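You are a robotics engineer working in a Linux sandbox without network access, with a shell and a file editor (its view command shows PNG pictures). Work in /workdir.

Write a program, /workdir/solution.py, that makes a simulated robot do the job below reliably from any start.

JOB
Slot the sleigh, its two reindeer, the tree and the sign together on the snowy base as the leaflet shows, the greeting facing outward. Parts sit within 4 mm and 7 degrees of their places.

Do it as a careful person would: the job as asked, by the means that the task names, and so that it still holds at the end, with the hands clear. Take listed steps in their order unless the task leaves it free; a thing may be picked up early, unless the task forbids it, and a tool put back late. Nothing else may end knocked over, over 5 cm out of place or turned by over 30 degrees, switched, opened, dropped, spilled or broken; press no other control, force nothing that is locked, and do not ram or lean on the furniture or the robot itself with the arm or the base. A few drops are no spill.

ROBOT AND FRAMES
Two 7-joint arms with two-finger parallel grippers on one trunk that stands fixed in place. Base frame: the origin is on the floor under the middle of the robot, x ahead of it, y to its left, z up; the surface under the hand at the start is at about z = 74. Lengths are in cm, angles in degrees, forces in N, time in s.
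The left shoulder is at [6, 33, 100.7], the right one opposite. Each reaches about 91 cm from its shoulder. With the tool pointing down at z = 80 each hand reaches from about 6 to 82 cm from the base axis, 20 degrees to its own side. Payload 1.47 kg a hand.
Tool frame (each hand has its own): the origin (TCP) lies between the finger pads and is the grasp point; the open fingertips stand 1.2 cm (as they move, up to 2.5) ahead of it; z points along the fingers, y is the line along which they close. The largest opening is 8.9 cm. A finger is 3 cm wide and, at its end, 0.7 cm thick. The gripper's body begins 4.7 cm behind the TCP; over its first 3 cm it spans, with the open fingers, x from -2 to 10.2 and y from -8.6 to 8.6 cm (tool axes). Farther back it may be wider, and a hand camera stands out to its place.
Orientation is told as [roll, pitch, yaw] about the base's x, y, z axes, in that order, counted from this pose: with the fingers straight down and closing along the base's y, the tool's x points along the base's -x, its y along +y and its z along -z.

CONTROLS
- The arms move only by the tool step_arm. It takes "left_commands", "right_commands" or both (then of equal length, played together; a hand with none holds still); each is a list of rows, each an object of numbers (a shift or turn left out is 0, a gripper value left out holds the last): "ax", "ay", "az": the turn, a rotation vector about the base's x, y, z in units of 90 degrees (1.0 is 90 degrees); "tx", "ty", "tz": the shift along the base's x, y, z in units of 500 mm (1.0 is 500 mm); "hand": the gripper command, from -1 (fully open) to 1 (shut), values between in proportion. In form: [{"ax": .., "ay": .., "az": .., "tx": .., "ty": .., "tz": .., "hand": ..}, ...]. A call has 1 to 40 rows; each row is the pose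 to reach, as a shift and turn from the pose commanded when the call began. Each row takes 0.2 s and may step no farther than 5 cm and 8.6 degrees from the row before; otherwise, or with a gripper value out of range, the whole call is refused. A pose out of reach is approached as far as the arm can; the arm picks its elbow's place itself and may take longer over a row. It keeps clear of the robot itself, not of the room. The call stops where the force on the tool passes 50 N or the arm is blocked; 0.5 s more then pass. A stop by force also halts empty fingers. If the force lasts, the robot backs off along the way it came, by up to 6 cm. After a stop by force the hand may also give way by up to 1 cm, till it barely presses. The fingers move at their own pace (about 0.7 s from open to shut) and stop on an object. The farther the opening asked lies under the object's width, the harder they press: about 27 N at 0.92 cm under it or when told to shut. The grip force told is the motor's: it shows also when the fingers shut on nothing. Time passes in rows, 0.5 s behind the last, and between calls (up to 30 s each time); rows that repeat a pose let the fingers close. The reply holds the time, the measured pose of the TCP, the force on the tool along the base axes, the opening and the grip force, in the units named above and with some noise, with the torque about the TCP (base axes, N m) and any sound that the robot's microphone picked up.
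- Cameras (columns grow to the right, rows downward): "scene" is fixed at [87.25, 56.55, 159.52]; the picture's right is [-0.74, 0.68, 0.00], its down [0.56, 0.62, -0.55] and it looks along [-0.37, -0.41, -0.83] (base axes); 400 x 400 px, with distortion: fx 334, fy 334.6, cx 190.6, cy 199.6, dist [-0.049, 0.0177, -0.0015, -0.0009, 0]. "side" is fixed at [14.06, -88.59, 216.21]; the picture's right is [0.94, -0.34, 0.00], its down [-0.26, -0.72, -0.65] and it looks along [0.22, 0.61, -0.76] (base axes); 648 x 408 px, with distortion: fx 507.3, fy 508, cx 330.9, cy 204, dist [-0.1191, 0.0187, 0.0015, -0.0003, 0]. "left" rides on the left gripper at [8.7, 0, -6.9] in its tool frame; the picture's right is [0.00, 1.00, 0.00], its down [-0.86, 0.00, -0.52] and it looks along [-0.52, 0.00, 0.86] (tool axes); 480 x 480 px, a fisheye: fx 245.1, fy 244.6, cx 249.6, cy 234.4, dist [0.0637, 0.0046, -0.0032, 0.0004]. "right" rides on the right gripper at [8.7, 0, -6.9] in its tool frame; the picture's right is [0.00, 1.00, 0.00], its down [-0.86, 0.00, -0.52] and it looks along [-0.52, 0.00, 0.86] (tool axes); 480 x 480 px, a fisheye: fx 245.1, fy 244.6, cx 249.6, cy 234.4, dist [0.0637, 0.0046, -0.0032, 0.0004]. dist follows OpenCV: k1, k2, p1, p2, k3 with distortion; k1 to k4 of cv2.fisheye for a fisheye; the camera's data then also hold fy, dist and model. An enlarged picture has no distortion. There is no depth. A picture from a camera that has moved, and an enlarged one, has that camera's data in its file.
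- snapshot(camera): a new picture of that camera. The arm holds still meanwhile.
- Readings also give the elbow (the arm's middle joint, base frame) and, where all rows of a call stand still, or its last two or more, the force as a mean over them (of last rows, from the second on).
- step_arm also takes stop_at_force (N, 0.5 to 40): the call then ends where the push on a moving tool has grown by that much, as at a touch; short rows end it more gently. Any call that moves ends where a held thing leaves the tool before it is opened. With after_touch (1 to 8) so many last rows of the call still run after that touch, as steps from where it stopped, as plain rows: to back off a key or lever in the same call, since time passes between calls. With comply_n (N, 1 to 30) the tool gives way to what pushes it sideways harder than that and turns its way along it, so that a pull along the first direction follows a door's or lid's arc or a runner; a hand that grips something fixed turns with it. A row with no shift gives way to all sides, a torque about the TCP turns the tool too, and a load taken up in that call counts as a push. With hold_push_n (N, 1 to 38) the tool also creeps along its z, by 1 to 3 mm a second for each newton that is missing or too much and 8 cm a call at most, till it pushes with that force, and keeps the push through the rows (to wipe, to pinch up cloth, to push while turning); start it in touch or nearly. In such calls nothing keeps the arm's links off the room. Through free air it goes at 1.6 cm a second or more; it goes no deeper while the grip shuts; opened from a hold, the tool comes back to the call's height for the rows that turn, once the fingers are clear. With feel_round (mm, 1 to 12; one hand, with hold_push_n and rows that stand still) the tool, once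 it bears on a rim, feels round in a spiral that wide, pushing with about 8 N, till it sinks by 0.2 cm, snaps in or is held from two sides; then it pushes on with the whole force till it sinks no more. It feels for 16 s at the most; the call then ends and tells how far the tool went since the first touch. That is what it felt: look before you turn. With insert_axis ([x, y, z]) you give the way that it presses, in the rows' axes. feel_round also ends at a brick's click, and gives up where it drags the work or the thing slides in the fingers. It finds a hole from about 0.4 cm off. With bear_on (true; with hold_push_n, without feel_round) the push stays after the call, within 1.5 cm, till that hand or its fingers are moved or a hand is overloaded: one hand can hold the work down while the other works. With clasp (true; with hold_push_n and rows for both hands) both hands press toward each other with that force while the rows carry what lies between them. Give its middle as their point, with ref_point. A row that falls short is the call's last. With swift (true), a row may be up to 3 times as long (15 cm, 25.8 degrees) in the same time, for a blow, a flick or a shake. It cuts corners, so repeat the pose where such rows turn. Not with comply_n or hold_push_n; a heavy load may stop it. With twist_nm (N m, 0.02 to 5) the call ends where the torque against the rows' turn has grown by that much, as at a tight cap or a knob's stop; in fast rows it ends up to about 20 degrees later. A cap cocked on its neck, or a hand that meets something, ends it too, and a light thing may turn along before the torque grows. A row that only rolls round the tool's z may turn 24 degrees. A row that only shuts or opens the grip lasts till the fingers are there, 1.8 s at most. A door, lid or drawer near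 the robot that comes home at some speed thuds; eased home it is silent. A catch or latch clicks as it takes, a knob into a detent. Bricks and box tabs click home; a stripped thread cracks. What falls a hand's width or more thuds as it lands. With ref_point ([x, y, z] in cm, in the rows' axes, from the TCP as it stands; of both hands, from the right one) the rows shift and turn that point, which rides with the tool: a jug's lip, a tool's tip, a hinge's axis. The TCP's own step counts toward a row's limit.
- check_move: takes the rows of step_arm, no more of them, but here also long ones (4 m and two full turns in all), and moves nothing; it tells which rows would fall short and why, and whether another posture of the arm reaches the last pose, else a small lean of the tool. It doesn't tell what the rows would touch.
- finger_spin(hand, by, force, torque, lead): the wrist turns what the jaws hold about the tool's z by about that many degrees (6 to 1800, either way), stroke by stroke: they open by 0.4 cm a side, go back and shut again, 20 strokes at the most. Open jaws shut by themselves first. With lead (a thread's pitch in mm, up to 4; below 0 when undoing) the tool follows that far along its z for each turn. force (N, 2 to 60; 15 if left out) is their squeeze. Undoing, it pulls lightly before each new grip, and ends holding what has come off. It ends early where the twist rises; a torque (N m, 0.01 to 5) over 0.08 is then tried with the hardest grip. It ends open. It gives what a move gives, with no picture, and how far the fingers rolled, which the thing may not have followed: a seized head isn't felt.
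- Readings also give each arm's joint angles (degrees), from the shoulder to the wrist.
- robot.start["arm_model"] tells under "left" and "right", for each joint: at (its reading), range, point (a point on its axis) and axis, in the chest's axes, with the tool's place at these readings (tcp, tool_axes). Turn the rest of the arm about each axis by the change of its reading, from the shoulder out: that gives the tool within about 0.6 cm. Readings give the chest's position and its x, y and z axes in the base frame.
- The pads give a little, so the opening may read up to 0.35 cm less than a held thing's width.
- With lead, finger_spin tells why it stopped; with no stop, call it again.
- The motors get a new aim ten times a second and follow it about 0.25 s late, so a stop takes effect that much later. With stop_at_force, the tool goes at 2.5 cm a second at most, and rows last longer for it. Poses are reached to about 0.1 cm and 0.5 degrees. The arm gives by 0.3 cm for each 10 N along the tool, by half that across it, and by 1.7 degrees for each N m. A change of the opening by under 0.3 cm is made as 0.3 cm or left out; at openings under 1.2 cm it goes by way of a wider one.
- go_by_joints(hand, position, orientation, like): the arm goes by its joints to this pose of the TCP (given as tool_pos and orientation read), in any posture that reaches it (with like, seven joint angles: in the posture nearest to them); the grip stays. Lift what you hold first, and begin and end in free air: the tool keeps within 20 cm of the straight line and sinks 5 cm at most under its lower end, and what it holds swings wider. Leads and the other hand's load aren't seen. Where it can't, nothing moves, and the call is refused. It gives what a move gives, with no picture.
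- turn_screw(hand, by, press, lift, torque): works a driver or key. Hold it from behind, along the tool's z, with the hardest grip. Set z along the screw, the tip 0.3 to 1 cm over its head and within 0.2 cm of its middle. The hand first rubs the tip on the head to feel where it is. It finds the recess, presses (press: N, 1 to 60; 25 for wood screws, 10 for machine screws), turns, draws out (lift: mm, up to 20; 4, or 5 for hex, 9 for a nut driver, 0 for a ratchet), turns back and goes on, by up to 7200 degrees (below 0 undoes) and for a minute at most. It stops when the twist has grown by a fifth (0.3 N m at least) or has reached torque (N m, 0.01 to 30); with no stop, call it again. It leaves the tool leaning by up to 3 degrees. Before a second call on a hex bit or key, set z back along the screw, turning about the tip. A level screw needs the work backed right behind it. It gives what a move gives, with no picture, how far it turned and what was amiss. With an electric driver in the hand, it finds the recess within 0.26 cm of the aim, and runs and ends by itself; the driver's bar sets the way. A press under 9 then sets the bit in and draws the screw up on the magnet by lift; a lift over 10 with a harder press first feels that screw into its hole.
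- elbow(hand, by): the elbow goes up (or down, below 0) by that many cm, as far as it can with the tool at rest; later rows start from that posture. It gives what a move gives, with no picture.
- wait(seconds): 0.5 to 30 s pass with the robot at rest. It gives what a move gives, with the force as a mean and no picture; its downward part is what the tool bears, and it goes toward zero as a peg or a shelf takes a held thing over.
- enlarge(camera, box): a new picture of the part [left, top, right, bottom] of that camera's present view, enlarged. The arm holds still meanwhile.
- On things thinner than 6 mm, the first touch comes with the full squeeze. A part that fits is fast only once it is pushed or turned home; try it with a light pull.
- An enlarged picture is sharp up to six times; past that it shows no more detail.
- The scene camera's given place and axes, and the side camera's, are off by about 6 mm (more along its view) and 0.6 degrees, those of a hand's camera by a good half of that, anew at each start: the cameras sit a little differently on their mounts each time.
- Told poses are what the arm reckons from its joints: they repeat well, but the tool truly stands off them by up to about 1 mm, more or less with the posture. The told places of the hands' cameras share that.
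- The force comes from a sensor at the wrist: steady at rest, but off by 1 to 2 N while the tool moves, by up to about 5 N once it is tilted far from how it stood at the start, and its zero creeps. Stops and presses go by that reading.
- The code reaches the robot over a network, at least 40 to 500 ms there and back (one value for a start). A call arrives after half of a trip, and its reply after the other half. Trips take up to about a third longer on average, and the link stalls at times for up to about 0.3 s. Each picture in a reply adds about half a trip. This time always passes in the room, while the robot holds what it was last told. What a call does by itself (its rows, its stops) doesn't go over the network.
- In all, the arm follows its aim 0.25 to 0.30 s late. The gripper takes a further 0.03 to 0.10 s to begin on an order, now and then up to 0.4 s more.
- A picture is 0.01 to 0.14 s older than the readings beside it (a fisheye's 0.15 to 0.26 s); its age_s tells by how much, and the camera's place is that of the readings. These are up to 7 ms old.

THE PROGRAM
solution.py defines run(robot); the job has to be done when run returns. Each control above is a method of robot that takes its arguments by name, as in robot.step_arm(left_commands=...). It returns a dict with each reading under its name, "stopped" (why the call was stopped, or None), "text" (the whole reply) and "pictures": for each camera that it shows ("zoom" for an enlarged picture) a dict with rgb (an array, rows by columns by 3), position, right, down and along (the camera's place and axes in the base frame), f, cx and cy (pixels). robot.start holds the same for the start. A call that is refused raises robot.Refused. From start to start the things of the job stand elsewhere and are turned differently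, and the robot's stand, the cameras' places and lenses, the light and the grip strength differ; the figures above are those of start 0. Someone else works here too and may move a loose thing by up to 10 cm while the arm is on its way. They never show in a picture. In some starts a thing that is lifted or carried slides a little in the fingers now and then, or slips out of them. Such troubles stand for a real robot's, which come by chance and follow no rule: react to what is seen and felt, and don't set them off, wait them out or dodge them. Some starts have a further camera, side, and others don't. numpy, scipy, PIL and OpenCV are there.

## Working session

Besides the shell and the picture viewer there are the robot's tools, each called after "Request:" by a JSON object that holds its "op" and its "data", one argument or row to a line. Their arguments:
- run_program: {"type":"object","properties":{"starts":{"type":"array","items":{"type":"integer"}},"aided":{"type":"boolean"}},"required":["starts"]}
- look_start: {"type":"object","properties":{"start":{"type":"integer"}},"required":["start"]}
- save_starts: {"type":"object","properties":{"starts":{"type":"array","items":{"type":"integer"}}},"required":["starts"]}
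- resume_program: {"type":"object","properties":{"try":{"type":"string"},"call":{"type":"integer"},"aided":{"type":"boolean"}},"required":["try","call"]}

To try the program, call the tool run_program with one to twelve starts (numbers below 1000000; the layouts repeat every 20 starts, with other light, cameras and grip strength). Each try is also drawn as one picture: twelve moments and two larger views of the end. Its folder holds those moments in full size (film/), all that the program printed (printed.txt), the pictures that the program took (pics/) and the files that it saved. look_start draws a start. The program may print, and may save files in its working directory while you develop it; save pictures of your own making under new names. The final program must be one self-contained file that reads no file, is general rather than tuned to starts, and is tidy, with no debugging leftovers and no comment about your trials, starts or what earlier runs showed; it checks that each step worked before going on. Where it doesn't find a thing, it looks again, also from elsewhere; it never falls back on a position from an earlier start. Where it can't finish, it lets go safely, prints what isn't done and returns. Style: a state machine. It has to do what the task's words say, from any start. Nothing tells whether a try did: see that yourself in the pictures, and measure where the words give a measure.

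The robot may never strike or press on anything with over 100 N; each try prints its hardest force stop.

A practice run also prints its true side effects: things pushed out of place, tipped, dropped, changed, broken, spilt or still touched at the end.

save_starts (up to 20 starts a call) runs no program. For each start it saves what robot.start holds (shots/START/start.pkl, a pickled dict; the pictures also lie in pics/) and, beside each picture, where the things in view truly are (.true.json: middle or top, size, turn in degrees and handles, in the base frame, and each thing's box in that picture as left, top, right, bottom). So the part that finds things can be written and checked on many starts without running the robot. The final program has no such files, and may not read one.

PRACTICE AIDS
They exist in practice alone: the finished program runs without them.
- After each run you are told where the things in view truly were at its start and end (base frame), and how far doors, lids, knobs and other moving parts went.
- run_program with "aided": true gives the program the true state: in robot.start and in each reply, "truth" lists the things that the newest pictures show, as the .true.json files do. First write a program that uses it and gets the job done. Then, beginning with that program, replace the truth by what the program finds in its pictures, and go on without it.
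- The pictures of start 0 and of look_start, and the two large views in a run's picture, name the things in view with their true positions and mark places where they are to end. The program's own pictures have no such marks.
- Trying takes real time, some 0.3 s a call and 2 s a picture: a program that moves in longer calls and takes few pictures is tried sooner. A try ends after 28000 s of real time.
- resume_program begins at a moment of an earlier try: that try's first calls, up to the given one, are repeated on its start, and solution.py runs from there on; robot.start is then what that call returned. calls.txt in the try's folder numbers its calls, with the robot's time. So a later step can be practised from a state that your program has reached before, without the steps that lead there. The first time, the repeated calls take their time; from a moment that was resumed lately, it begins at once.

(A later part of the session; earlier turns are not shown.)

```bash
cd /workdir; ls; ls src dev; wc -l src/*; cat build.sh; cat src/a_*.py
```

```text
build.sh
dev
old
pics
runs
shots
solution.py
src
start0
tmp
dev:
ba0.py
ba1.py
ba2.py
ba3.py
base0.py
base1.py
chk1.py
e1.py
footer.py
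ins.py
ins.sh
kin0.py
l0.py
l1.py
l2.py
l3.py
l4.py
l5.py
lib.py
look1.py
o2.py
o3.py
outl.py
p1.py
p2.py
raw.py
reach1.py
show.py
stitch.py
sum.py
t1.py
t2.py
t3.py
t4.py
t5.py
t6.py
t7.py
t8.py
t9.py
vis0.py
wallo.py
x1.py
x2.py
x3.py
x4.py
z1.py

src:
a_model.py
b_vision.py
c_arm.py
d_plan.py
e_find.py
f_job.py
   399 src/a_model.py
   459 src/b_vision.py
   316 src/c_arm.py
   294 src/d_plan.py
   242 src/e_find.py
   480 src/f_job.py
  2190 total
#!/bin/bash
# ./build.sh: clean;  ./build.sh dev [extra.py ...]: with logging
cd /workdir
python - "$@" <<'Q'
import glob,sys
s='\n\n'.join(open(f).read().rstrip('\n')+'\n' for f in sorted(glob.glob('src/[a-z]_*.py')))
if len(sys.argv)>1:
    s+=open('dev/footer.py').read()
    for f in sys.argv[2:]: s+='\n'+open(f).read()
    s+='\n_wrap_all()\n'
open('solution.py','w').write(s); compile(s,'solution.py','exec')
Q
"""Slots the laser-cut sleigh scene together on its snowy base.

Lengths are in cm, angles in degrees and forces in N. A pose is a 4 x 4 matrix.
"""
import collections
import functools
import itertools

import cv2
import numpy as np
from scipy.optimize import least_squares, linprog
from scipy.spatial.transform import Rotation

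# ------------------------------------------------------------------ poses


def pose(position=(0, 0, 0), turn=(0, 0, 0)):
    """The pose with this position and this rotation vector."""
    T = np.eye(4)
    T[:3, :3] = cv2.Rodrigues(np.radians(np.array(turn, float)))[0]
    T[:3, 3] = position
    return T


def flat(x, y, z=0, yaw=0):
    return pose((x, y, z), (0, 0, yaw))


def twist(six):
    return pose(six[:3], six[3:])


def inv(T):
    out = np.eye(4)
    out[:3, :3] = T[:3, :3].T
    out[:3, 3] = -T[:3, :3].T @ T[:3, 3]
    return out


def apply(T, points):
    return np.asarray(points, float) @ T[:3, :3].T + T[:3, 3]


def turn_of(T):
    return Rotation.from_matrix(T[:3, :3]).as_rotvec(degrees=True)


def yaw_of(T):
    return float(np.degrees(np.arctan2(T[1, 0], T[0, 0])))


def wrap(angle):
    return (angle + 180) % 360 - 180


def unit(v):
    return v / np.maximum(np.linalg.norm(v, axis=-1, keepdims=True), 1e-9)


def raised(T, dz):
    return flat(0, 0, dz) @ T


def at_height(T, z):
    return raised(T, z - T[2, 3])


def shifted(T, shift):
    return pose(shift) @ T


def angle_between(a, b):
    return np.degrees(np.arccos(np.clip((unit(a) * unit(b)).sum(-1), -1, 1)))


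UP = np.array([0, 0, 1.])
DOWN = pose(turn=(0, 180, 0))
UPRIGHT = pose(turn=(90, 0, 0))

# ------------------------------------------------------------------ shapes

COLOURS = {
    'table': (.68, .68, .68), 'snow': (.90, .89, .88), 'burnt': (.12, .11, .10),
    'brown': (.45, .27, .11), 'green': (.14, .32, .13), 'yellow': (.50, .38, .06),
    'tan': (.62, .50, .36), 'amber': (.50, .27, .09), 'rack': (.35, .36, .37),
    'rail': (.45, .48, .50), 'shade': (.13, .15, .16), 'pad': (.10, .10, .10),
    'unknown': (np.nan,) * 3,
}
SHADE = {name: k for k, name in enumerate(COLOURS)}
GRAIN = 0.02


def loop(text):
    return np.array([point.split(',') for point in text.split()], float)


def mirrored(text):
    """A symmetric outline from its right half, which starts and ends on the axis."""
    half = loop(text)
    return np.vstack([half, half[-2:0:-1] * [-1, 1]])


def oblong(x, y, length, width):
    return np.array([[-1, -1], [1, -1], [1, 1], [-1, 1]]) * [length / 2, width / 2] + [x, y]


class Solid:
    """An outline with holes, drawn out from lo to hi along the third axis of its frame."""

    def __init__(self, loops, lo, hi, face, side, frame=np.eye(4), spacing=0.15):
        self.loops, self.frame = loops, frame
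        self.face, self.side = SHADE[face], SHADE[side]
        self.lo, self.hi = np.r_[loops[0].min(0), lo], np.r_[loops[0].max(0), hi]
        self.mask = None
        if len(loops) > 1 or len(loops[0]) > 4:
            columns, rows = np.ceil((self.hi - self.lo)[:2] / GRAIN).astype(int) + 1
            self.mask = np.zeros((rows, columns), np.uint8)
            cv2.fillPoly(self.mask, [np.rint((c - self.lo[:2]) / GRAIN).astype(np.int32) for c in loops], 1)
        points, tangents = [], []
        for corners in loops:
            for a, b in zip(corners, np.roll(corners, -1, 0)):
                length = np.linalg.norm(b - a)
                count = max(1, round(length / (spacing if length < 10 else .4)))
                points += [a + (b - a) * (k + .5) / count for k in range(count)]
                tangents += [(b - a) / length] * count
        self.rim = apply(frame, np.vstack([np.c_[points, np.full(len(points), z)] for z in (lo, hi)]))
        self.tangents = np.tile(np.c_[tangents, np.zeros(len(points))] @ frame[:3, :3].T, (2, 1))

    def grid(self, spacing, margin=0.):
        """Evenly spaced points on and round the outline's plane."""
        xs, ys = (np.arange(self.lo[k] - margin + spacing / 2, self.hi[k] + margin, spacing) for k in (0, 1))
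        return np.array(list(itertools.product(xs, ys, [0.])))

    def covers(self, xy):
        cell = np.rint((xy - self.lo[:2]) / GRAIN).astype(int)
        rows, columns = self.mask.shape
        within = (cell >= 0).all(-1) & (cell < [columns, rows]).all(-1)
        return within & (self.mask[cell[..., 1].clip(0, rows - 1), cell[..., 0].clip(0, columns - 1)] > 0)


def block(xs, ys, zs, face, side=None):
    outline = oblong(np.mean(xs), np.mean(ys), abs(xs[1] - xs[0]), abs(ys[1] - ys[0]))
    return Solid([outline], min(zs), max(zs), face, side or face, spacing=0.4)


class Body:
    """A rigid thing. Its pose is kept relative to its parent, so it moves along with that."""

    def __init__(self, name, solids, traced=None):
        self.name, self.solids = name, solids
        self.parent, self.local = None, None
        traced = solids[:traced]
        self.rim = np.vstack([solid.rim for solid in traced])
        self.tangents = np.vstack([solid.tangents for solid in traced])

    @property
    def pose(self):
        return self.local if self.parent is None else self.parent.pose @ self.local

    @property
    def lighting(self):
        """How bright the faces and the sides are, against their listed colours."""
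        return 1, 1

    def attach(self, parent, local=None):
        world = self.pose if local is None else None
        self.parent = parent
        self.local = local if local is not None else (world if parent is None else inv(parent.pose) @ world)


class Slab(Body):
    """The base or a rack, which stands loose on the table. Its frame lies in its top."""

    def __init__(self, name, solids, size, traced=None):
        super().__init__(name, solids, traced)
        self.size, self.drawn = size, 0.
        self.lows, self.highs = np.array([solid.lo for solid in solids]), np.array([solid.hi for solid in solids])

    def heights(self, points, margin=0.):
        """The height of its top under each point or within the margin of it, or else that of the table."""
        local = apply(inv(self.pose), points)[:, None, :2]
        over = ((local > self.lows[:, :2] - margin) & (local < self.highs[:, :2] + margin)).all(2)
        return np.where(over, self.pose[2, 3] + self.highs[:, 2], TABLE_Z).max(1)


# ------------------------------------------------------------------ the kit

PLY = 0.3
TABLE_Z = 74.0
BASE_SIZE = (38.0, 14.0, 1.6)
RACK_SIZE = (19.94, 25.94, 1.3)
RAIL_LENGTH, RAIL_HEIGHT, RAIL_GAP, RAIL_SPAN = 19.45, 0.8, 0.16, 0.76
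SLOTS = ([oblong(x, y, 1.85, .325) for x in (-6.7, 1.3) for y in (-2.5, 2.5)]
         + [oblong(-15.2, 1.4, 1.85, .325), oblong(-2.2, -5.7, 4.45, .325)]
         + [oblong(x, y, .325, 3.05) for x, y in ((10.7, -3), (13.9, -3), (12.1, 3.2), (15.3, 3.2))])
RACK_ROWS = {'left': (-11, -6.6, -2.2, 2.2, 6.6, 11), 'right': (-2.2, 2.2, 6.6, 11)}

OUTLINES = {
    'wall': [
        loop('-8.24,9.6 -8.23,9.05 -7.96,8.61 -7.7,8.43 -7.03,8.25 -6.48,5.87 -5.97,4.55 -5.42,3.82 -4.45,3.14 '
             '-4.82,2.59 -5.24,2.13 -6.21,1.53 -6.72,1.51 -6.91,1.79 -7.15,1.89 -7.56,1.77 -7.75,1.4 -7.66,1.08 '
             '-7.35,.9 -4.9,.9 -4.9,.2 -4.75,0 -3.25,0 -3.1,.2 -3.1,.9 3.1,.9 3.1,.2 3.25,0 4.75,0 4.9,.2 4.9,.9 '
             '6.62,.9 7.99,1.12 8.66,1.41 9.25,1.94 9.57,2.86 9.47,3.53 9.13,3.98 8.59,4.21 8.13,4.21 7.7,3.95 '
             '7.36,3.25 7.55,2.87 7.98,2.86 8.17,3.1 8.33,3.63 8.67,3.54 8.9,3.24 8.94,2.88 8.76,2.38 8.48,2.07 '
             '7.9,1.75 7.22,1.59 6.36,1.56 5.62,2.22 5.03,3.05 5.6,3.45 6.13,3.94 6.65,4.96 7.02,6.15 7.12,6.79 '
             '6.96,7.22 6.56,7.55 6.14,7.6 5.36,7.34 5.23,6.98 5.23,5.52 4.91,5.52 4.91,6.91 4.78,7.18 4.33,6.93 '
             '3.52,6.21 3.09,6.05 2.58,6 2.44,5.78 2.44,4.02 2.12,4.02 2.12,5.78 1.98,6 -1.42,6 -1.56,5.78 '
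             '-1.56,4.02 -1.88,4.02 -1.88,5.78 -2.02,6 -2.5,6.06 -3.16,6.43 -3.89,7.78 -4.15,8.1 -4.44,8.27 '
             '-4.56,8.09 -4.56,6.31 -4.88,6.31 -4.88,8.06 -5,8.28 -5,8.49 -5.45,8.82 -6.17,9.92 -6.7,10.25 '
             '-7.32,10.29 -7.9,10.05'),
        loop('-2.98,2.98 -2.76,2.19 -3.82,1.52 -5.16,1.52 -4.45,2.24 -3.89,2.98'),
        loop('-.39,2.51 -.39,2.16 -.69,1.53 -2.89,1.53 -1.88,2.45 -1.35,2.8 -.75,2.8'),
        loop('.97,2.51 1.33,2.8 1.93,2.8 2.46,2.45 3.46,1.53 1.27,1.53 .97,2.16'),
        loop('3.57,2.98 4.44,2.98 5.02,2.2 5.56,1.53 4.34,1.53 3.34,2.19'),
        loop('-.24,3 .82,3 .54,2.44 .76,1.53 -.2,1.53 .04,2.44'),
        loop('-7.03,9.5 -6.35,9.01 -5.98,8.3 -5.74,7.14 -5.73,5.87 -6.07,7.55 -6.56,8.87'),
        loop('.3,5.32 .51,4.9 .98,4.84 .65,4.52 .72,4.03 .3,4.24 -.13,4.03 -.06,4.52 -.39,4.84 .08,4.9')],
    'bearer': [
        mirrored('0,0 2.2,0 2.34,.22 2.34,1 2.66,1 2.66,.22 2.8,0 3.3,0 3.3,1.9 .7,1.9 .7,2.13 .53,2.3 0,2.3')],
    'seat': [oblong(0, 0, 5.6, 4.6), oblong(-2, 0, .35, 1.45), oblong(2, 0, .35, 1.45)],
    'backrest': [
        mirrored('0,0 2.2,0 2.34,.22 2.34,1.8 2.66,1.8 2.66,.22 2.8,0 3.3,0 3.3,3.8 3,4.17 2.65,4.48 2.25,4.66 '
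                 '1.4,4.77 .92,4.93 .54,5.16 0,5.6'),
        mirrored('0,2.9 .45,2.63 .33,3.14 .73,3.49 .2,3.53 0,4.02')],
    'dashboard': [
        mirrored('0,0 2.2,0 2.34,.22 2.34,1.8 2.66,1.8 2.66,.22 2.8,0 3.3,0 3.3,3.1 2.5,3.5 1.6,3.8 .8,3.92 0,3.95'),
        mirrored('0,2.18 .3,2.3 .42,2.6 .3,2.9 0,3.02')],
    'leg': [
        mirrored('0,0 1.35,0 1.5,.22 1.5,.97 1.43,1.5 1.4,2.3 1.53,3.75 1.52,4.37 1.4,5 1.28,5.28 1.05,5.56 '
                 '.65,5.7 .32,5.7 .16,5.48 .16,4.7 0,4.7'),
        mirrored('0,1 .78,1 .58,2.7 0,3.35')],
    'body': [
        loop('4.6,4.26 4.4,4.44 3.49,4.79 3,5.19 2.68,5.19 2.56,5 2.56,4.42 2.24,4.42 2.24,5 2.1,5.2 1.8,5.2 '
             '1.64,4.96 1.48,4.48 1.48,4.18 1.59,3.89 1.16,3.02 .69,2.43 -3.12,2.43 -3.46,2.36 -4,2.79 -4.22,3.22 '
             '-4.44,3.27 -4.64,2.64 -4.44,2.14 -3.87,1.64 -3.85,.63 -3.67,.3 -3.43,.12 -2.87,.02 -2.74,.24 -2.74,1 '
             '-2.42,1 -2.42,.23 -2.26,0 .34,0 .5,.24 .5,1 .82,1 .82,.24 .98,0 1.55,0 1.91,.21 2.13,.55 2.18,.95 '
             '2.17,1.69 2.61,2.67 2.84,3.38 4.29,3.59 4.6,3.85')],
    'antlers': [
        mirrored('0,.8 .16,.8 .16,.23 .28,0 .83,0 .85,.87 1.6,1.03 1.71,1.2 1.57,1.43 .9,1.45 1.38,1.88 1.9,2.51 '
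                 '2.35,2.57 2.6,2.71 2.9,3.23 2.85,3.48 2.63,3.5 2.37,3.08 2.13,2.96 2.31,3.74 2.25,4.45 2.08,4.52 '
                 '1.93,4.4 1.8,3.52 1.36,2.76 1.21,3.38 .94,3.83 .77,4.01 .56,3.95 .52,3.76 .8,3.12 .9,2.33 '
                 '.14,1.74 0,1.74')],
    'short tree': [
        mirrored('0,0 .75,0 .9,.2 .9,1.8 3.3,1.8 1.8,4.1 2.68,4.1 1.3,6.5 1.97,6.5 .9,8.5 .3,8.5 .17,8.28 '
                 '.17,4.7 0,4.7')],
    'tall tree': [
        mirrored('0,3.8 .17,3.8 .17,.22 .3,0 .88,0 .88,.9 3.3,.9 1.8,3.2 2.68,3.2 1.3,5.6 1.97,5.6 .8,7.8 1.2,7.8 '
                 '.53,10 .28,10 .17,9.8 .17,9.3 0,9.3')],
    'star': [mirrored('0,1.42 .16,1.42 .16,.85 .29,.65 .3,.47 1.18,0 .97,1.34 1.9,2.28 .6,2.47 0,3.62')],
    'sign': [mirrored('0,0 2.05,0 2.2,.2 2.2,.9 4.1,.9 4.38,1.02 4.5,1.3 4.5,2.5 4.38,2.8 4.1,2.9 0,2.9')],
}
FINISH = {'antlers': ('tan', 'amber'), 'sign': ('tan', 'amber'), 'star': ('yellow', 'burnt'),
          'short tree': ('green', 'burnt'), 'tall tree': ('green', 'burnt')}
ONE_WAY = ('wall', 'body', 'sign')

# How far above its place a part first meets its mates, and how far the joint then slides.
JOINTS = {'wall': (.9, .9), 'bearer': (3, 1), 'seat': (1.2, .4), 'backrest': (3.9, 1.8), 'dashboard': (3.5, 1.8),
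          'leg': (.9, .9), 'body': (2, 1), 'antlers': (1.6, .8), 'short tree': (.9, .9), 'tall tree': (7.6, 3.8),
          'star': (2.1, .8), 'sign': (.9, .9)}

# In the leaflet's order: kind, rack, place in the rack, place on the base, and the steps that it builds on.
LEAFLET = [
    ('wall', 'left', flat(-.5, 6.6), flat(-2.7, 2.5, -.9), ()),
    ('wall', 'left', flat(-.5, 11), flat(-2.7, -2.5, -.9), ()),
    ('bearer', 'left', flat(-5, -11), flat(-4.42, 0, 2.12, 90), (0, 1)),
    ('bearer', 'left', flat(5, -11), flat(-.42, 0, 2.12, 90), (0, 1)),
    ('seat', 'right', flat(0, -9.3, .95), flat(-2.42, 0, 4.17), (2, 3)),
    ('backrest', 'left', flat(-5, -2.2), flat(-7.42, 0, 3.66, 90), (0, 1)),
    ('dashboard', 'left', flat(5, -2.2), flat(2.37, 0, 2.98, 90), (0, 1)),
    ('leg', 'right', flat(-7, -2.2), flat(10.7, -3, -.9, 90), ()),
    ('leg', 'right', flat(0, -2.2), flat(13.9, -3, -.9, 90), ()),
    ('leg', 'right', flat(7, -2.2), flat(12.1, 3.2, -.9, 90), ()),
    ('leg', 'right', flat(7, 2.2), flat(15.3, 3.2, -.9, 90), ()),
    ('body', 'right', flat(-3.65, 6.6), flat(13.26, -3, 2.8), (7, 8)),
    ('body', 'right', flat(3.85, 11), flat(14.66, 3.2, 2.8), (9, 10)),
    ('antlers', 'right', flat(-3, 2.2), flat(15.66, -3, 6.42, 90), (11,)),
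    ('antlers', 'right', flat(-6, 11), flat(17.06, 3.2, 6.42, 90), (12,)),
    ('short tree', 'left', flat(-5, 2.2), flat(-15.2, 1.4, -.9), ()),
    ('tall tree', 'left', flat(5, 2.2), flat(-15.2, 1.4, 0, 90), (15,)),
    ('star', 'left', flat(6.8, -6.6), flat(-15.2, 1.4, 7.88), (16,)),
    ('sign', 'left', flat(-4, -6.6), flat(-2.2, -5.7, -.9), ()),
]


class Part(Body):
    """A plywood part. Its x runs along it and its z upward; all but the seat stand on edge."""

    def __init__(self, kind, rack, home, goal, mates):
        face, side = FINISH.get(kind, ('brown', 'burnt'))
        frame = np.eye(4) if kind == 'seat' else UPRIGHT
        self.plate = plate = Solid(OUTLINES[kind], -PLY / 2, PLY / 2, face, side, frame)
        super().__init__(kind, [plate])
        inside = plate.grid(.4)
        inside = inside[plate.covers(inside[:, :2])]
        self.surface = np.vstack([self.rim] + [apply(frame, inside + [0, 0, z]) for z in (-PLY / 2, PLY / 2)])
        self.normal = frame[:3, 2]
        self.rack, self.home, self.goal, self.mates = rack, home, goal, mates
        self.travel, self.depth = JOINTS[kind]
        self.attach(rack, home)
        self.middle = (self.rim.min(0) + self.rim.max(0)) / 2
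        self.top = np.array([0, 0, self.rim[:, 2].max()])
        self.shelved, self.last_pose = True, None

    @property
    def centre(self):
        return apply(self.pose, self.middle)

    @property
    def goals(self):
        """The poses on the base that are right for this part."""
        return [self.goal] if self.name in ONE_WAY else [self.goal, self.goal @ flat(0, 0, 0, 180)]

    def misfit(self, base):
        """The shift of its middle and the angle by which it stands off its place."""
        errors = [inv(base.pose @ goal) @ self.pose for goal in self.goals]
        error = min(errors, key=lambda T: np.linalg.norm(turn_of(T)))
        return apply(error, self.middle) - self.middle, np.linalg.norm(turn_of(error))

    def lose(self):
        if self.local is not None:
            self.last_pose = self.pose
        self.parent, self.local, self.shelved = None, None, False

    @property
    def lighting(self):
        upward = abs(self.pose[2, :3] @ self.normal)
        return 1 + .75 * upward, 1 - .4 * upward


def make_base():
    length, width, height = BASE_SIZE
    top = Solid([oblong(0, 0, length, width)] + SLOTS, -.9, 0, 'snow', 'burnt')
    bottom = block((-length / 2, length / 2), (-width / 2, width / 2), (-height, -.9), 'burnt')
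    base = Slab('base', [top, bottom], BASE_SIZE, 1)
    upper = base.rim[:, 2] == 0
    base.rim, base.tangents = base.rim[upper], base.tangents[upper]
    return base


def make_rack(side):
    length, width, height = RACK_SIZE
    solids = [block((-length / 2, length / 2), (-width / 2, width / 2), (-height, 0), 'rack', 'shade')]
    along = (-RAIL_LENGTH / 2, RAIL_LENGTH / 2)
    for row, sign in itertools.product(RACK_ROWS[side], (-1, 1)):
        solids.append(block(along, (row + sign * RAIL_GAP, row + sign * RAIL_SPAN), (0, RAIL_HEIGHT), 'rail', 'shade'))
    if side == 'right':
        solids += [block((x - .3, x + .3), (-10.8, -7.8), (0, RAIL_HEIGHT), 'rail', 'shade') for x in (-1.7, 1.7)]
    rack = Slab(side + ' rack', solids, RACK_SIZE)
    rack.side = side
    return rack


# ------------------------------------------------------------------ the hand

CAMERA_MOUNT = np.array([[0, -.8559, -.5171, 8.68], [1, 0, 0, 0], [0, -.5171, .8559, -6.99], [0, 0, 0, 1]])
PAD_WIDTH, PAD_THICKNESS, PAD_LENGTH = 3.1, 0.72, 3.9


def tip_lead(width):
    """How far the fingertips stand ahead of the TCP at this opening."""
    return np.sqrt(32.5 - (width / 2 - .75) ** 2) - 3.15


def hand_boxes(width):
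    """The gripper as boxes (x range, y range, z range) in the tool frame; the pads come first."""
    tip, half = tip_lead(width), width / 2
    boxes = [((-PAD_WIDTH / 2, PAD_WIDTH / 2), (half, half + PAD_THICKNESS), (tip - PAD_LENGTH, tip)),
             ((-.85, .85), (half + .7, half + 1.35), (tip - PAD_LENGTH, tip - .8)),
             ((-1.35, 1.35), (min(half, 1) + .2, half + 1.8), (-4.7, tip - PAD_LENGTH)),
             ((-1, 1), (half + 1.8, half + 3.2), (-4.7, tip - 4.8)),
             ((-.7, .7), (half + 3.2, min(half + 5, 8.6)), (-8, tip - 5.8))]
    boxes = [(xs, (sign * ys[0], sign * ys[1]), zs) for xs, ys, zs in boxes for sign in (-1, 1)]
    return boxes + [((-2.2, 2.9), (-5.2, 5.2), (-8, -4.7)), ((-5, 3.6), (-5.2, 5.2), (-22, -8)),
                    ((7.4, 11), (-1.4, 1.4), (-10.2, -6.6))]


@functools.lru_cache(maxsize=None)
def hand_extents(width):
    """The middles and the half sizes of the gripper's boxes."""
    boxes = np.array(hand_boxes(width))
    return boxes.mean(2), np.ptp(boxes, axis=2) / 2


@functools.lru_cache(maxsize=None)
def hand_points(width):
    """Points along all edges of the gripper's boxes."""
    points = []
    for box in hand_boxes(width):
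        for a, b in itertools.combinations(np.array(list(itertools.product(*box))), 2):
            if (a != b).sum() == 1:
                points.append(np.linspace(a, b, int(abs(b - a).max() / .8) + 2))
    return np.unique(np.vstack(points), axis=0)


@functools.lru_cache(maxsize=None)
def hand_solids(width):
    return [block(*box, 'pad' if k < 2 else 'unknown') for k, box in enumerate(hand_boxes(width)[:-1])]
```

```bash
cd /workdir; cat src/b_*.py
```

```text
# ------------------------------------------------------------------ pictures

FEATURES = np.array([[1 / 3, 1 / 3, 1 / 3], [1.6, -1.6, 0], [0, 1.6, -1.6]], np.float32)
PALETTE = np.array(list(COLOURS.values())) @ FEATURES.T


class Lens:
    """Maps between rays in a camera's frame and pixels, for a pinhole or a fisheye."""

    def __init__(self, picture):
        self.focal = np.array([picture['f'], picture.get('fy', picture['f'])])
        self.centre = np.array([picture['cx'], picture['cy']])
        self.angles = None
        if picture.get('model') == 'fisheye':
            self.angles = np.linspace(0, 1.6, 400)
            self.radii = self.angles * np.polyval(list(picture['dist'])[::-1] + [1], self.angles ** 2)

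    def pixels(self, q):
        if self.angles is None:
            return self.centre + self.focal * q[..., :2] / np.maximum(q[..., 2:], .1)
        angle = np.arctan2(np.hypot(q[..., 0], q[..., 1]), q[..., 2])
        return self.centre + self.focal * unit(q[..., :2]) * np.interp(angle, self.angles, self.radii)[..., None]

    def rays(self, pixels):
        plane = (pixels - self.centre) / self.focal
        if self.angles is None:
            return unit(np.c_[plane, np.ones(len(plane))])
        angle = np.interp(np.linalg.norm(plane, axis=1), self.radii, self.angles)
        return np.c_[unit(plane) * np.sin(angle)[:, None], np.cos(angle)]


class View:
    """A picture of a hand's camera, as white-balanced brightness and two colour differences."""

    def __init__(self, picture, arm, tool, hands):
        self.arm, self.hands, self.lens = arm, hands, Lens(picture)
        left, _, right = np.linalg.svd(np.c_[picture['right'], picture['down'], picture['along']])
        self.told = np.eye(4)
        self.told[:3, :3] = left @ right
        self.told[:3, 3] = tool[:3, 3] + left @ right @ CAMERA_MOUNT[:3, :3].T @ CAMERA_MOUNT[:3, 3]
        rgb = cv2.GaussianBlur(picture['rgb'].astype(np.float32) / 255, (0, 0), .8)
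        some = rgb[::4, ::4].reshape(-1, 3)
        grey = some[(np.ptp(some, axis=1) < .25 * some.max(1)) & (some.min(1) > .15) & (some.max(1) < .97)]
        if len(grey) > 300:
            tint = np.median(grey / grey.mean(1, keepdims=True), 0)
            rgb = rgb / tint
        self.glare = cv2.GaussianBlur((picture['rgb'][..., 0] > 248).astype(np.float32), (0, 0), 1.2).clip(0, .5)
        gain = .7 / np.clip(np.percentile(some.mean(1), 85), .4, 1)
        self.image = (gain * rgb) @ FEATURES.T

    @property
    def camera(self):
        return self.told @ self.arm.mount_error

    def pixels(self, points):
        return self.lens.pixels(apply(inv(self.camera), points))

    def contains(self, pixels, margin=5):
        size = np.array(self.image.shape[1::-1])
        inside = ((pixels > margin) & (pixels < size - 1 - margin)).all(-1)
        if self.lens.angles is not None:
            inside &= np.linalg.norm(pixels - size / 2, axis=-1) < .56 * size[0]
        return inside

    def sample(self, pixels):
        grid = pixels.astype(np.float32)
        return cv2.remap(self.image, grid[..., 0], grid[..., 1], cv2.INTER_LINEAR, borderMode=cv2.BORDER_REPLICATE)

    def cast(self, pixels, bodies):
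        """What each pixel ought to show: its distance, its colour and the index of its body."""
        camera = self.camera
        rays = camera[:3, :3] @ self.lens.rays(pixels).T
        depth = np.full(len(pixels), 1e3)
        colour, owner = np.tile(PALETTE[SHADE['table']], (len(pixels), 1)), np.full(len(pixels), -1)
        for k, body in enumerate(bodies):
            face, side = body.lighting
            for solid in body.solids:
                M = inv(body.pose @ solid.frame)
                origin, ways = apply(M, camera[:3, 3]), M[:3, :3] @ rays + 1e-12
                a, b = (solid.lo - origin)[:, None] / ways, (solid.hi - origin)[:, None] / ways
                near = np.minimum(a, b)
                enter, leave = near.max(0), np.maximum(a, b).min(0)
                hit = np.flatnonzero((enter < leave) & (enter > 0) & (enter < depth))
                where, on_face = enter[hit], near[2, hit] == enter[hit]
                if solid.mask is not None and len(hit):
                    steps = np.linspace(where + 1e-4, leave[hit] - 1e-4, 16).T
                    inside = solid.covers(origin[:2] + steps[..., None] * ways.T[hit, None, :2])
                    first = inside.argmax(1)
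                    where = steps[np.arange(len(hit)), first]
                    keep = inside.any(1) & (where < depth[hit])
                    hit, where, on_face = hit[keep], where[keep], (on_face & (first == 0))[keep]
                depth[hit], owner[hit] = where, k
                colour[hit] = np.where(on_face[:, None], face * PALETTE[solid.face], side * PALETTE[solid.side])
        return depth, colour, owner


class Edges:
    """The rim points of some bodies that a view ought to show, and the colour step at each."""

    def __init__(self, view, targets, scene):
        self.view, self.targets = view, targets
        shapes = [body.solids for body in targets]
        bodies = list(targets) + [body for body in scene + view.hands if not any(body.solids is s for s in shapes)]
        self.owner = np.concatenate([np.full(len(body.rim), k) for k, body in enumerate(targets)])
        self.local = np.vstack([body.rim for body in targets])
        points = self.points()
        tangents = np.vstack([body.tangents @ body.pose[:3, :3].T for body in targets])
        self.pixels = view.pixels(points)
        along = view.pixels(points + .01 * tangents) - self.pixels
        self.normals = unit(along)[:, ::-1] * [1, -1]
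        distance = np.linalg.norm(points - view.camera[:3, 3], axis=1)
        end_on = np.linalg.norm(along, axis=1) * distance < .002 * view.lens.focal[0]
        ahead = view.contains(self.pixels) & ~end_on & (apply(inv(view.camera), points)[:, 2] > 1)
        ahead = np.flatnonzero(ahead)[::1 + ahead.sum() // 2500]
        self.keep(ahead)
        distance = distance[ahead]
        probes = self.pixels + np.array([-2.5, -.8, .8, 2.5])[:, None, None] * self.normals
        depth, colour, owner = (a.reshape(4, len(ahead), *a.shape[1:]) for a in view.cast(probes.reshape(-1, 2), bodies))
        gap = depth[1:3] - distance
        own = ((owner[1:3] == self.owner) & (abs(gap) < .8)).any(0) & (gap.max(0) > -.12) & (gap.min(0) > -.8)
        sharp, wide = colour[2] - colour[1], (colour[2] + colour[3] - colour[0] - colour[1]) / 2
        self.steps = unit(wide)
        self.keep(own & (np.linalg.norm(wide, axis=1) > .15) & ((unit(sharp) * self.steps).sum(1) > .6))

    def __len__(self):
        return len(self.owner)

    def keep(self, chosen):
        for name in ('owner', 'local', 'pixels', 'normals', 'steps'):
            if hasattr(self, name):
                setattr(self, name, getattr(self, name)[chosen])

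    def points(self):
        poses = np.array([body.pose for body in self.targets])[self.owner]
        return np.einsum('nij,nj->ni', poses[:, :3, :3], self.local) + poses[:, :3, 3]

    def shifts(self):
        """How far, in pixels, each point now lies across its edge from where it was traced."""
        return ((self.view.pixels(self.points()) - self.pixels) * self.normals).sum(1)

    def responses(self, reach):
        """How well the picture shows each point's colour step, from -reach to reach pixels across."""
        across = np.arange(-reach - 1, reach + 2)[None, :, None]
        line = self.view.sample(self.pixels[:, None] + across * self.normals[:, None])
        step = line[:, 2:] - line[:, :-2]
        along = np.einsum('nsk,nk->ns', step, self.steps)
        aside = np.sqrt(np.maximum((step ** 2).sum(2) - along ** 2, 0))
        return along - .25 * aside

    def measure(self, reach):
        """The offset of each point's edge in the picture, and whether there is one."""
        response = self.responses(reach + 1)
        before, mid, after = response[:, :-2], response[:, 1:-1], response[:, 2:]
        offsets = np.arange(-reach, reach + 1)
        merit = np.where((mid >= before) & (mid > after), mid, 0) / (1 + (offsets / reach) ** 2)
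        rows, best = np.arange(len(self)), merit.argmax(1)
        a, b, c = before[rows, best], mid[rows, best], after[rows, best]
        found = merit[rows, best] > .018
        return offsets[best] + np.where(found, (a - c) / np.minimum(2 * (a - 2 * b + c), -1e-6), 0), found


class Match:
    """How a fit came out: its parameters, their uncertainty, and the share of edges that agree.

    support tells for each parameter that share among the edges which depend on it.
    """

    def __init__(self, x, spread, traces, place):
        self.x, self.spread = x, spread
        self.good, self.owners, self.support = np.zeros(0, bool), [], np.zeros(len(x))
        if traces:
            offsets, found = measure_all(traces, 3)
            self.good = found & (abs(offsets) < 1.5)
            self.owners = [edges.targets[k] for edges in traces for k in edges.owner]
            weights = shift_slopes(traces, place, x) ** 2
            self.support = self.good @ weights / (weights.sum(0) + 1e-9)

    def hits(self, body):
        return self.good if body is None else self.good[[owner is body for owner in self.owners]]

    def count(self, body=None):
        return len(self.hits(body))

    def share(self, body=None):
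        return self.hits(body).sum() / max(self.count(body), 1)


def measure_all(traces, reach):
    return [np.concatenate(column) for column in zip(*(edges.measure(reach) for edges in traces))]


def trace(views, targets, scene):
    return [edges for edges in (Edges(view, targets, scene) for view in views) if len(edges)]


def shift_slopes(traces, place, x):
    """Pixels by which each traced point moves across its edge, per unit of each parameter."""
    slopes = []
    for nudge in np.eye(len(x)):
        place(x + .01 * nudge)
        slopes.append(np.concatenate([edges.shifts() for edges in traces]) * 100)
    place(x)
    return np.array(slopes).T


def vote(traces, place, x, spans):
    """The parameters, within these spans of x, at which the most edges agree with the pictures."""
    free = np.flatnonzero(spans)
    slopes, spans = shift_slopes(traces, place, x).T[free], np.array(spans, float)[free]
    extent = np.percentile(abs(slopes), 90, axis=1) * spans
    pitch = max(2., (np.prod(2 * extent + 2) / 6000) ** (1 / len(free)))
    reach = int(min(extent.sum() + 2, 120))
    response = np.vstack([edges.responses(reach) for edges in traces]).clip(0)
    response = cv2.dilate(response / (response + .05), np.ones((1, 2 * int(pitch / 2) + 1)))
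    weights = (slopes ** 2 / ((slopes ** 2).sum(1, keepdims=True) + 1e-9)).sum(0)
    some = np.searchsorted(np.cumsum(weights), (np.arange(600) + .5) / 600 * weights.sum())
    axes = [np.linspace(-span, span, 2 * int(np.ceil(size / pitch)) + 1) for span, size in zip(spans, extent)]
    grid = np.array(list(itertools.product(*axes)))
    columns = np.rint(grid @ slopes[:, some] + reach).astype(int).clip(0, 2 * reach)
    score = response[some, columns].mean(1) - .02 * ((grid / spans) ** 2).mean(1)
    best = x.copy()
    best[free] += grid[score.argmax()]
    return best, int(pitch) + 3


def fit(views, targets, scene, place, priors, spans=None, reach=4):
    """Moves the model by place(x) until the targets' edges lie on those of the views.

    priors are the parameters' expected sizes; spans, where given, are searched through first.
    """
    x, priors = np.zeros(len(priors)), np.array(priors, float)
    spread = priors
    place(x)
    traces = trace(views, targets, scene)
    if traces and spans is not None:
        x, reach = vote(traces, place, x, spans)
        place(x)
        traces = trace(views, targets, scene)
    for window in (reach, 3, 2):
        if not traces:
            break
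        offsets, found = measure_all(traces, window)
        slopes, offsets = shift_slopes(traces, place, x)[found], offsets[found]
        step, errors, noise = 0, np.zeros(len(offsets)), .25 * window
        for _ in range(8):
            weights = .25 / (noise ** 2 + errors ** 2)
            normal = slopes.T * weights @ slopes + np.diag(priors ** -2)
            step = np.linalg.solve(normal, slopes.T @ (weights * offsets) - x / priors ** 2)
            errors = slopes @ step - offsets
        x, spread = x + step, np.sqrt(np.diag(np.linalg.inv(normal)))
        place(x)
        traces = trace(views, targets, scene)
    return Match(x, spread, traces, place)


def slider(body, axes, about=(0, 0, 0), frame=None):
    """A place function for fit: shifts (0 to 2) and turns (3 to 5) the body, about one of its points.

    The axes are the body's own, or those of the given pose.
    """
    start, pivot = body.local.copy(), pose(about)
    if frame is not None:
        pivot[:3, :3] = body.pose[:3, :3].T @ frame[:3, :3]

    def place(x):
        six = np.zeros(6)
        six[list(axes)] = x
        body.local = start @ pivot @ twist(six) @ inv(pivot)
    return place


class TableMap:
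    """The views put together as a map of one height, to search through for flat shapes."""

    CELL = 0.25

    def __init__(self, views, z, xs=(20, 90), ys=(-70, 75)):
        self.corner, self.z = np.array([xs[0], ys[0]]), z
        x, y = np.meshgrid(np.arange(*xs, self.CELL), np.arange(*ys, self.CELL))
        self.points = points = np.dstack([x, y, np.full(x.shape, z)])
        self.layers = []
        for view in views:
            pixels = view.pixels(points)
            coarse = pixels[::3, ::3]
            hidden = view.cast(coarse.reshape(-1, 2), view.hands)[2].reshape(coarse.shape[:2]) >= 0
            hidden = cv2.resize(hidden.astype(np.uint8), x.shape[::-1], interpolation=cv2.INTER_NEAREST)
            seen = cv2.erode((view.contains(pixels) & (hidden == 0)).astype(np.uint8), np.ones((9, 9)))
            weight = seen / np.linalg.norm(points - view.camera[:3, 3], axis=2) ** 6
            self.layers.append((view.sample(pixels), weight.astype(np.float32)))

    def blend(self, cue):
        total = sum(weight for _, weight in self.layers) + 1e-30
        return sum(cue(image) * (weight / total) for image, weight in self.layers).astype(np.float32)

    def search(self, cues, stamps, yaws, count, near=None):
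        """The best poses for a stamp; stamps(yaw) gives for each cue its points and their weights."""
        maps = [self.blend(cue) for cue in cues]
        scores = []
        for yaw in yaws:
            score = 0
            for layer, (points, weights) in zip(maps, stamps(yaw)):
                cells = np.rint(points[:, :2] / self.CELL).astype(int)
                half = abs(cells).max()
                kernel = np.zeros((2 * half + 1,) * 2, np.float32)
                np.add.at(kernel, (cells[:, 1] + half, cells[:, 0] + half), weights)
                score = score + cv2.filter2D(layer, -1, kernel, borderType=cv2.BORDER_CONSTANT)
            scores.append(score)
        scores, found = np.array(scores), []
        if near is not None:
            scores[:, np.linalg.norm(self.points[..., :2] - near[:2, 3], axis=2) > 14] = -1e9
        for _ in range(count):
            k, row, column = np.unravel_index(scores.argmax(), scores.shape)
            found.append(flat(*(self.corner + self.CELL * np.array([column, row])), self.z, yaws[k]))
            scores[abs(wrap(yaws - yaws[k])) < 20, max(row - 12, 0):row + 13, max(column - 12, 0):column + 13] = -1e9
        return found


def slope_cue(axis):
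    def cue(image):
        light = cv2.GaussianBlur(np.log(image[..., 0].clip(0) + .05), (0, 0), 1.3)
        slopes = np.gradient(light)[::-1]
        return slopes[axis] / (np.hypot(*slopes) + .02)
    return cue


def slot_cue(image):
    closed = cv2.morphologyEx(image[..., 0], cv2.MORPH_CLOSE, np.ones((5, 5)))
    dark = np.clip((closed - image[..., 0]) / (closed + .05) * 4 - .15, 0, 1)
    return cv2.GaussianBlur(cv2.dilate(dark, np.ones((3, 3))), (0, 0), 1)


def slab_candidates(table, body, count, near=None):
    """Likely poses of the base (light, with slots) or of a rack (dark), anywhere or near a pose."""
    length, width, _ = body.size
    outline = Solid([oblong(0, 0, length, width)], 0, 1, 'rack', 'rack', spacing=.3)
    outward = outline.tangents[:, [1, 0, 2]] * [1, -1, 0]
    is_base = body.name == 'base'
    polarity = (-1 if is_base else 1) / len(outward)
    slots = np.vstack([np.linspace(s[0], s[2], 4) for s in SLOTS])
    plain = np.array(list(itertools.product(np.arange(-17.5, 18), np.arange(-5.5, 6))))
    marks = np.c_[np.vstack([slots, plain]), np.zeros(len(slots) + len(plain))]
    weights = np.r_[np.full(len(slots), 1 / len(slots)), np.full(len(plain), -1.5 / len(plain))]

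    def stamps(yaw):
        T = flat(0, 0, 0, yaw)
        rim, normals = apply(T, outline.rim), apply(T, outward) * polarity
        return [(rim, normals[:, 0]), (rim, normals[:, 1]), (apply(T, marks), weights)]

    cues = [slope_cue(0), slope_cue(1)] + [slot_cue] * is_base
    if near is not None:
        return table.search(cues, stamps, yaw_of(near) + np.arange(-45, 46, 3.), count, near)
    found = table.search(cues, stamps, np.arange(-180, 180 if is_base else 0, 3.), count)
    return found if is_base else [T @ flat(0, 0, 0, yaw) for T in found for yaw in (0, 180)]


def table_edge(table):
    """The x of the table's near edge, where the floor's dark gives way to its light, or None."""
    light, seen = table.blend(lambda image: image[..., 0]), table.blend(lambda image: image[..., 0] * 0 + 1) > .5
    rises = np.where(seen[:, 4:] & seen[:, :-4], light[:, 4:] - light[:, :-4], 0)
    counts = (rises > .2).sum(0)
    return table.corner[0] + (counts.argmax() + 3) * table.CELL if counts.max() > 60 else None


class Silhouette:
    """Where a view shows wood of a part's colour that no known thing accounts for: 1 there, -1 on other things."""

    def __init__(self, view, part, scene):
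        self.view, self.eye = view, view.camera[:3, 3]
        size = view.image.shape[1::-1]
        bodies = [body for body in scene if body is not part] + view.hands
        pixels = np.dstack(np.meshgrid(*(np.arange(.5, n, 2) for n in size)))
        depth, owner = (a.reshape(pixels.shape[:2]) for a in view.cast(pixels.reshape(-1, 2), bodies)[::2])
        self.depth = cv2.resize(depth.astype(np.float32), size, interpolation=cv2.INTER_NEAREST)
        taken = np.isin(owner, [k for k, body in enumerate(bodies) if isinstance(body, Part) or body in view.hands])
        taken = cv2.dilate(cv2.resize(taken.astype(np.uint8), size), np.ones((5, 5))) > 0
        wanted = PALETTE[part.plate.face]
        chroma, way = view.image[..., 1:] / (view.image[..., :1] + .04), unit(wanted[1:])
        strength = (chroma @ way - .5 * abs(chroma @ [way[1], -way[0]])) * wanted[0] / np.linalg.norm(wanted[1:])
        if part.plate.face == SHADE['tan']:
            strength += 28 * view.glare * (view.image[..., 2] - .012).clip(0, .045)
        evidence = np.clip((strength - .38) * 6, -1, 1)
        self.evidence = np.where(taken, np.minimum(evidence, 0), evidence).astype(np.float32)
        count, _, stats, middles = cv2.connectedComponentsWithStats((self.evidence > .2).astype(np.uint8))
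        largest = 1.5 * np.linalg.norm(part.plate.hi - part.plate.lo) * view.lens.focal[0] / (self.eye[2] - 80)
        blobs = [k for k in range(1, count) if stats[k, 4] > 25 and stats[k, 2:4].max() < largest]
        blobs = sorted(blobs, key=lambda k: -stats[k, 4])[:8]
        self.rays = view.lens.rays(middles[blobs].reshape(-1, 2)) @ view.camera[:3, :3].T

    def shows(self, points):
        """The evidence at these points, which is 0 where they are hidden."""
        pixels = self.view.pixels(points).astype(np.float32)
        evidence, depth = (cv2.remap(layer, pixels, None, cv2.INTER_LINEAR) for layer in (self.evidence, self.depth))
        return np.where(depth > np.linalg.norm(points - self.eye, axis=-1) - .5, evidence, 0)


def crossings(silhouettes):
    """The points over the table where the rays to blobs in two views meet."""
    points = []
    for one, two in itertools.combinations(silhouettes, 2):
        for a, b in itertools.product(one.rays, two.rays):
            s, t = np.linalg.lstsq(np.c_[a, -b], two.eye - one.eye, rcond=None)[0]
            p, q = one.eye + s * a, two.eye + t * b
            if np.linalg.norm(p - q) < 1.5 and TABLE_Z - 1 < p[2] < TABLE_Z + 14:
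                points.append((p + q) / 2)
    return np.array(points)


class Stencil:
    """Points on a part's face and just beside it, to try poses against silhouettes."""

    def __init__(self, part):
        plate = part.plate
        points = plate.grid(.1, .5)
        inside = plate.covers(points[:, :2])
        close = np.any([plate.covers(points[:, :2] + step) for step in oblong(0, 0, .7, .7)], 0)
        chance = np.random.default_rng(0)
        self.face, self.halo = (apply(plate.frame, chance.choice(points[chosen], 120)) for chosen in (inside, close & ~inside))
        self.middle, self.normal = self.face.mean(0), part.normal

    def score(self, silhouettes, turns, middles, every=1):
        """How well the part, so turned and with its middle there, fills the silhouettes and no more."""
        points = np.vstack([self.face[::every], self.halo[::every]]) - self.middle
        points, normals, total = np.einsum('nij,pj->npi', turns, points) + middles[:, None], turns @ self.normal, 0
        for silhouette in silhouettes:
            facing = (unit(silhouette.eye - middles) * normals).sum(1)
            face, halo = np.split(silhouette.shows(points + (np.sign(facing)[:, None] * normals * PLY / 2)[:, None]), 2, 1)
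            total = total + abs(facing) * (face.mean(1) - halo.clip(0).mean(1))
        return total


def likely_poses(part, silhouettes, count):
    """The poses, well apart, at which the part best fills the silhouettes."""
    stencil, centres, chance = Stencil(part), crossings(silhouettes), np.random.default_rng(1)
    if not len(centres):
        return []
    tries = 24000
    tips = chance.normal(size=(tries, 3)) * [1, 1, 0] * chance.choice([.1, .4, 1], (tries, 1))
    tips += np.pi * chance.integers(2, size=(tries, 1)) * [1, 0, 0]
    turns = Rotation.from_rotvec(chance.uniform(-np.pi, np.pi, (tries, 1)) * [0, 0, 1])
    turns = (turns * Rotation.from_rotvec(tips) * Rotation.from_rotvec(chance.uniform(-np.pi, np.pi, (tries, 1)) * [0, 0, 1]))
    turns = turns.as_matrix() @ part.plate.frame[:3, :3].T
    offsets = (chance.choice(stencil.face, tries) - stencil.middle) * chance.choice([0, 0, .3, .7], (tries, 1))
    middles = chance.choice(centres, tries) + np.einsum('nij,nj->ni', turns, offsets)
    scores = stencil.score(silhouettes, turns, middles, 3)
    for kept, scale in zip((300, 300, 300, 120, 120, 60, 60, 60, 30, 30, 30, 30), np.geomspace(1, .1, 12)):
        best = np.argsort(-scores)[:kept]
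        noise = chance.normal(size=(kept, 24, 6)) * scale * [.45, .45, .45, .2, .2, .2] * (np.arange(24) > 0)[:, None]
        turns = Rotation.from_rotvec(noise[..., 3:].reshape(-1, 3)).as_matrix() @ np.repeat(turns[best], 24, 0)
        middles = (middles[best, None] + noise[..., :3]).reshape(-1, 3)
        scores = stencil.score(silhouettes, turns, middles, 1 if kept < 100 else 2)
        winners = scores.reshape(kept, 24).argmax(1) + 24 * np.arange(kept)
        turns, middles, scores = turns[winners], middles[winners], scores[winners]
    poses = []
    for k in np.argsort(-scores):
        T = pose(middles[k] - turns[k] @ stencil.middle)
        T[:3, :3] = turns[k]
        if all(abs(apply(T, stencil.face) - apply(other, stencil.face)).max() > .6 for _, other in poses):
            poses.append((scores[k], T))
    return poses[:count]
```

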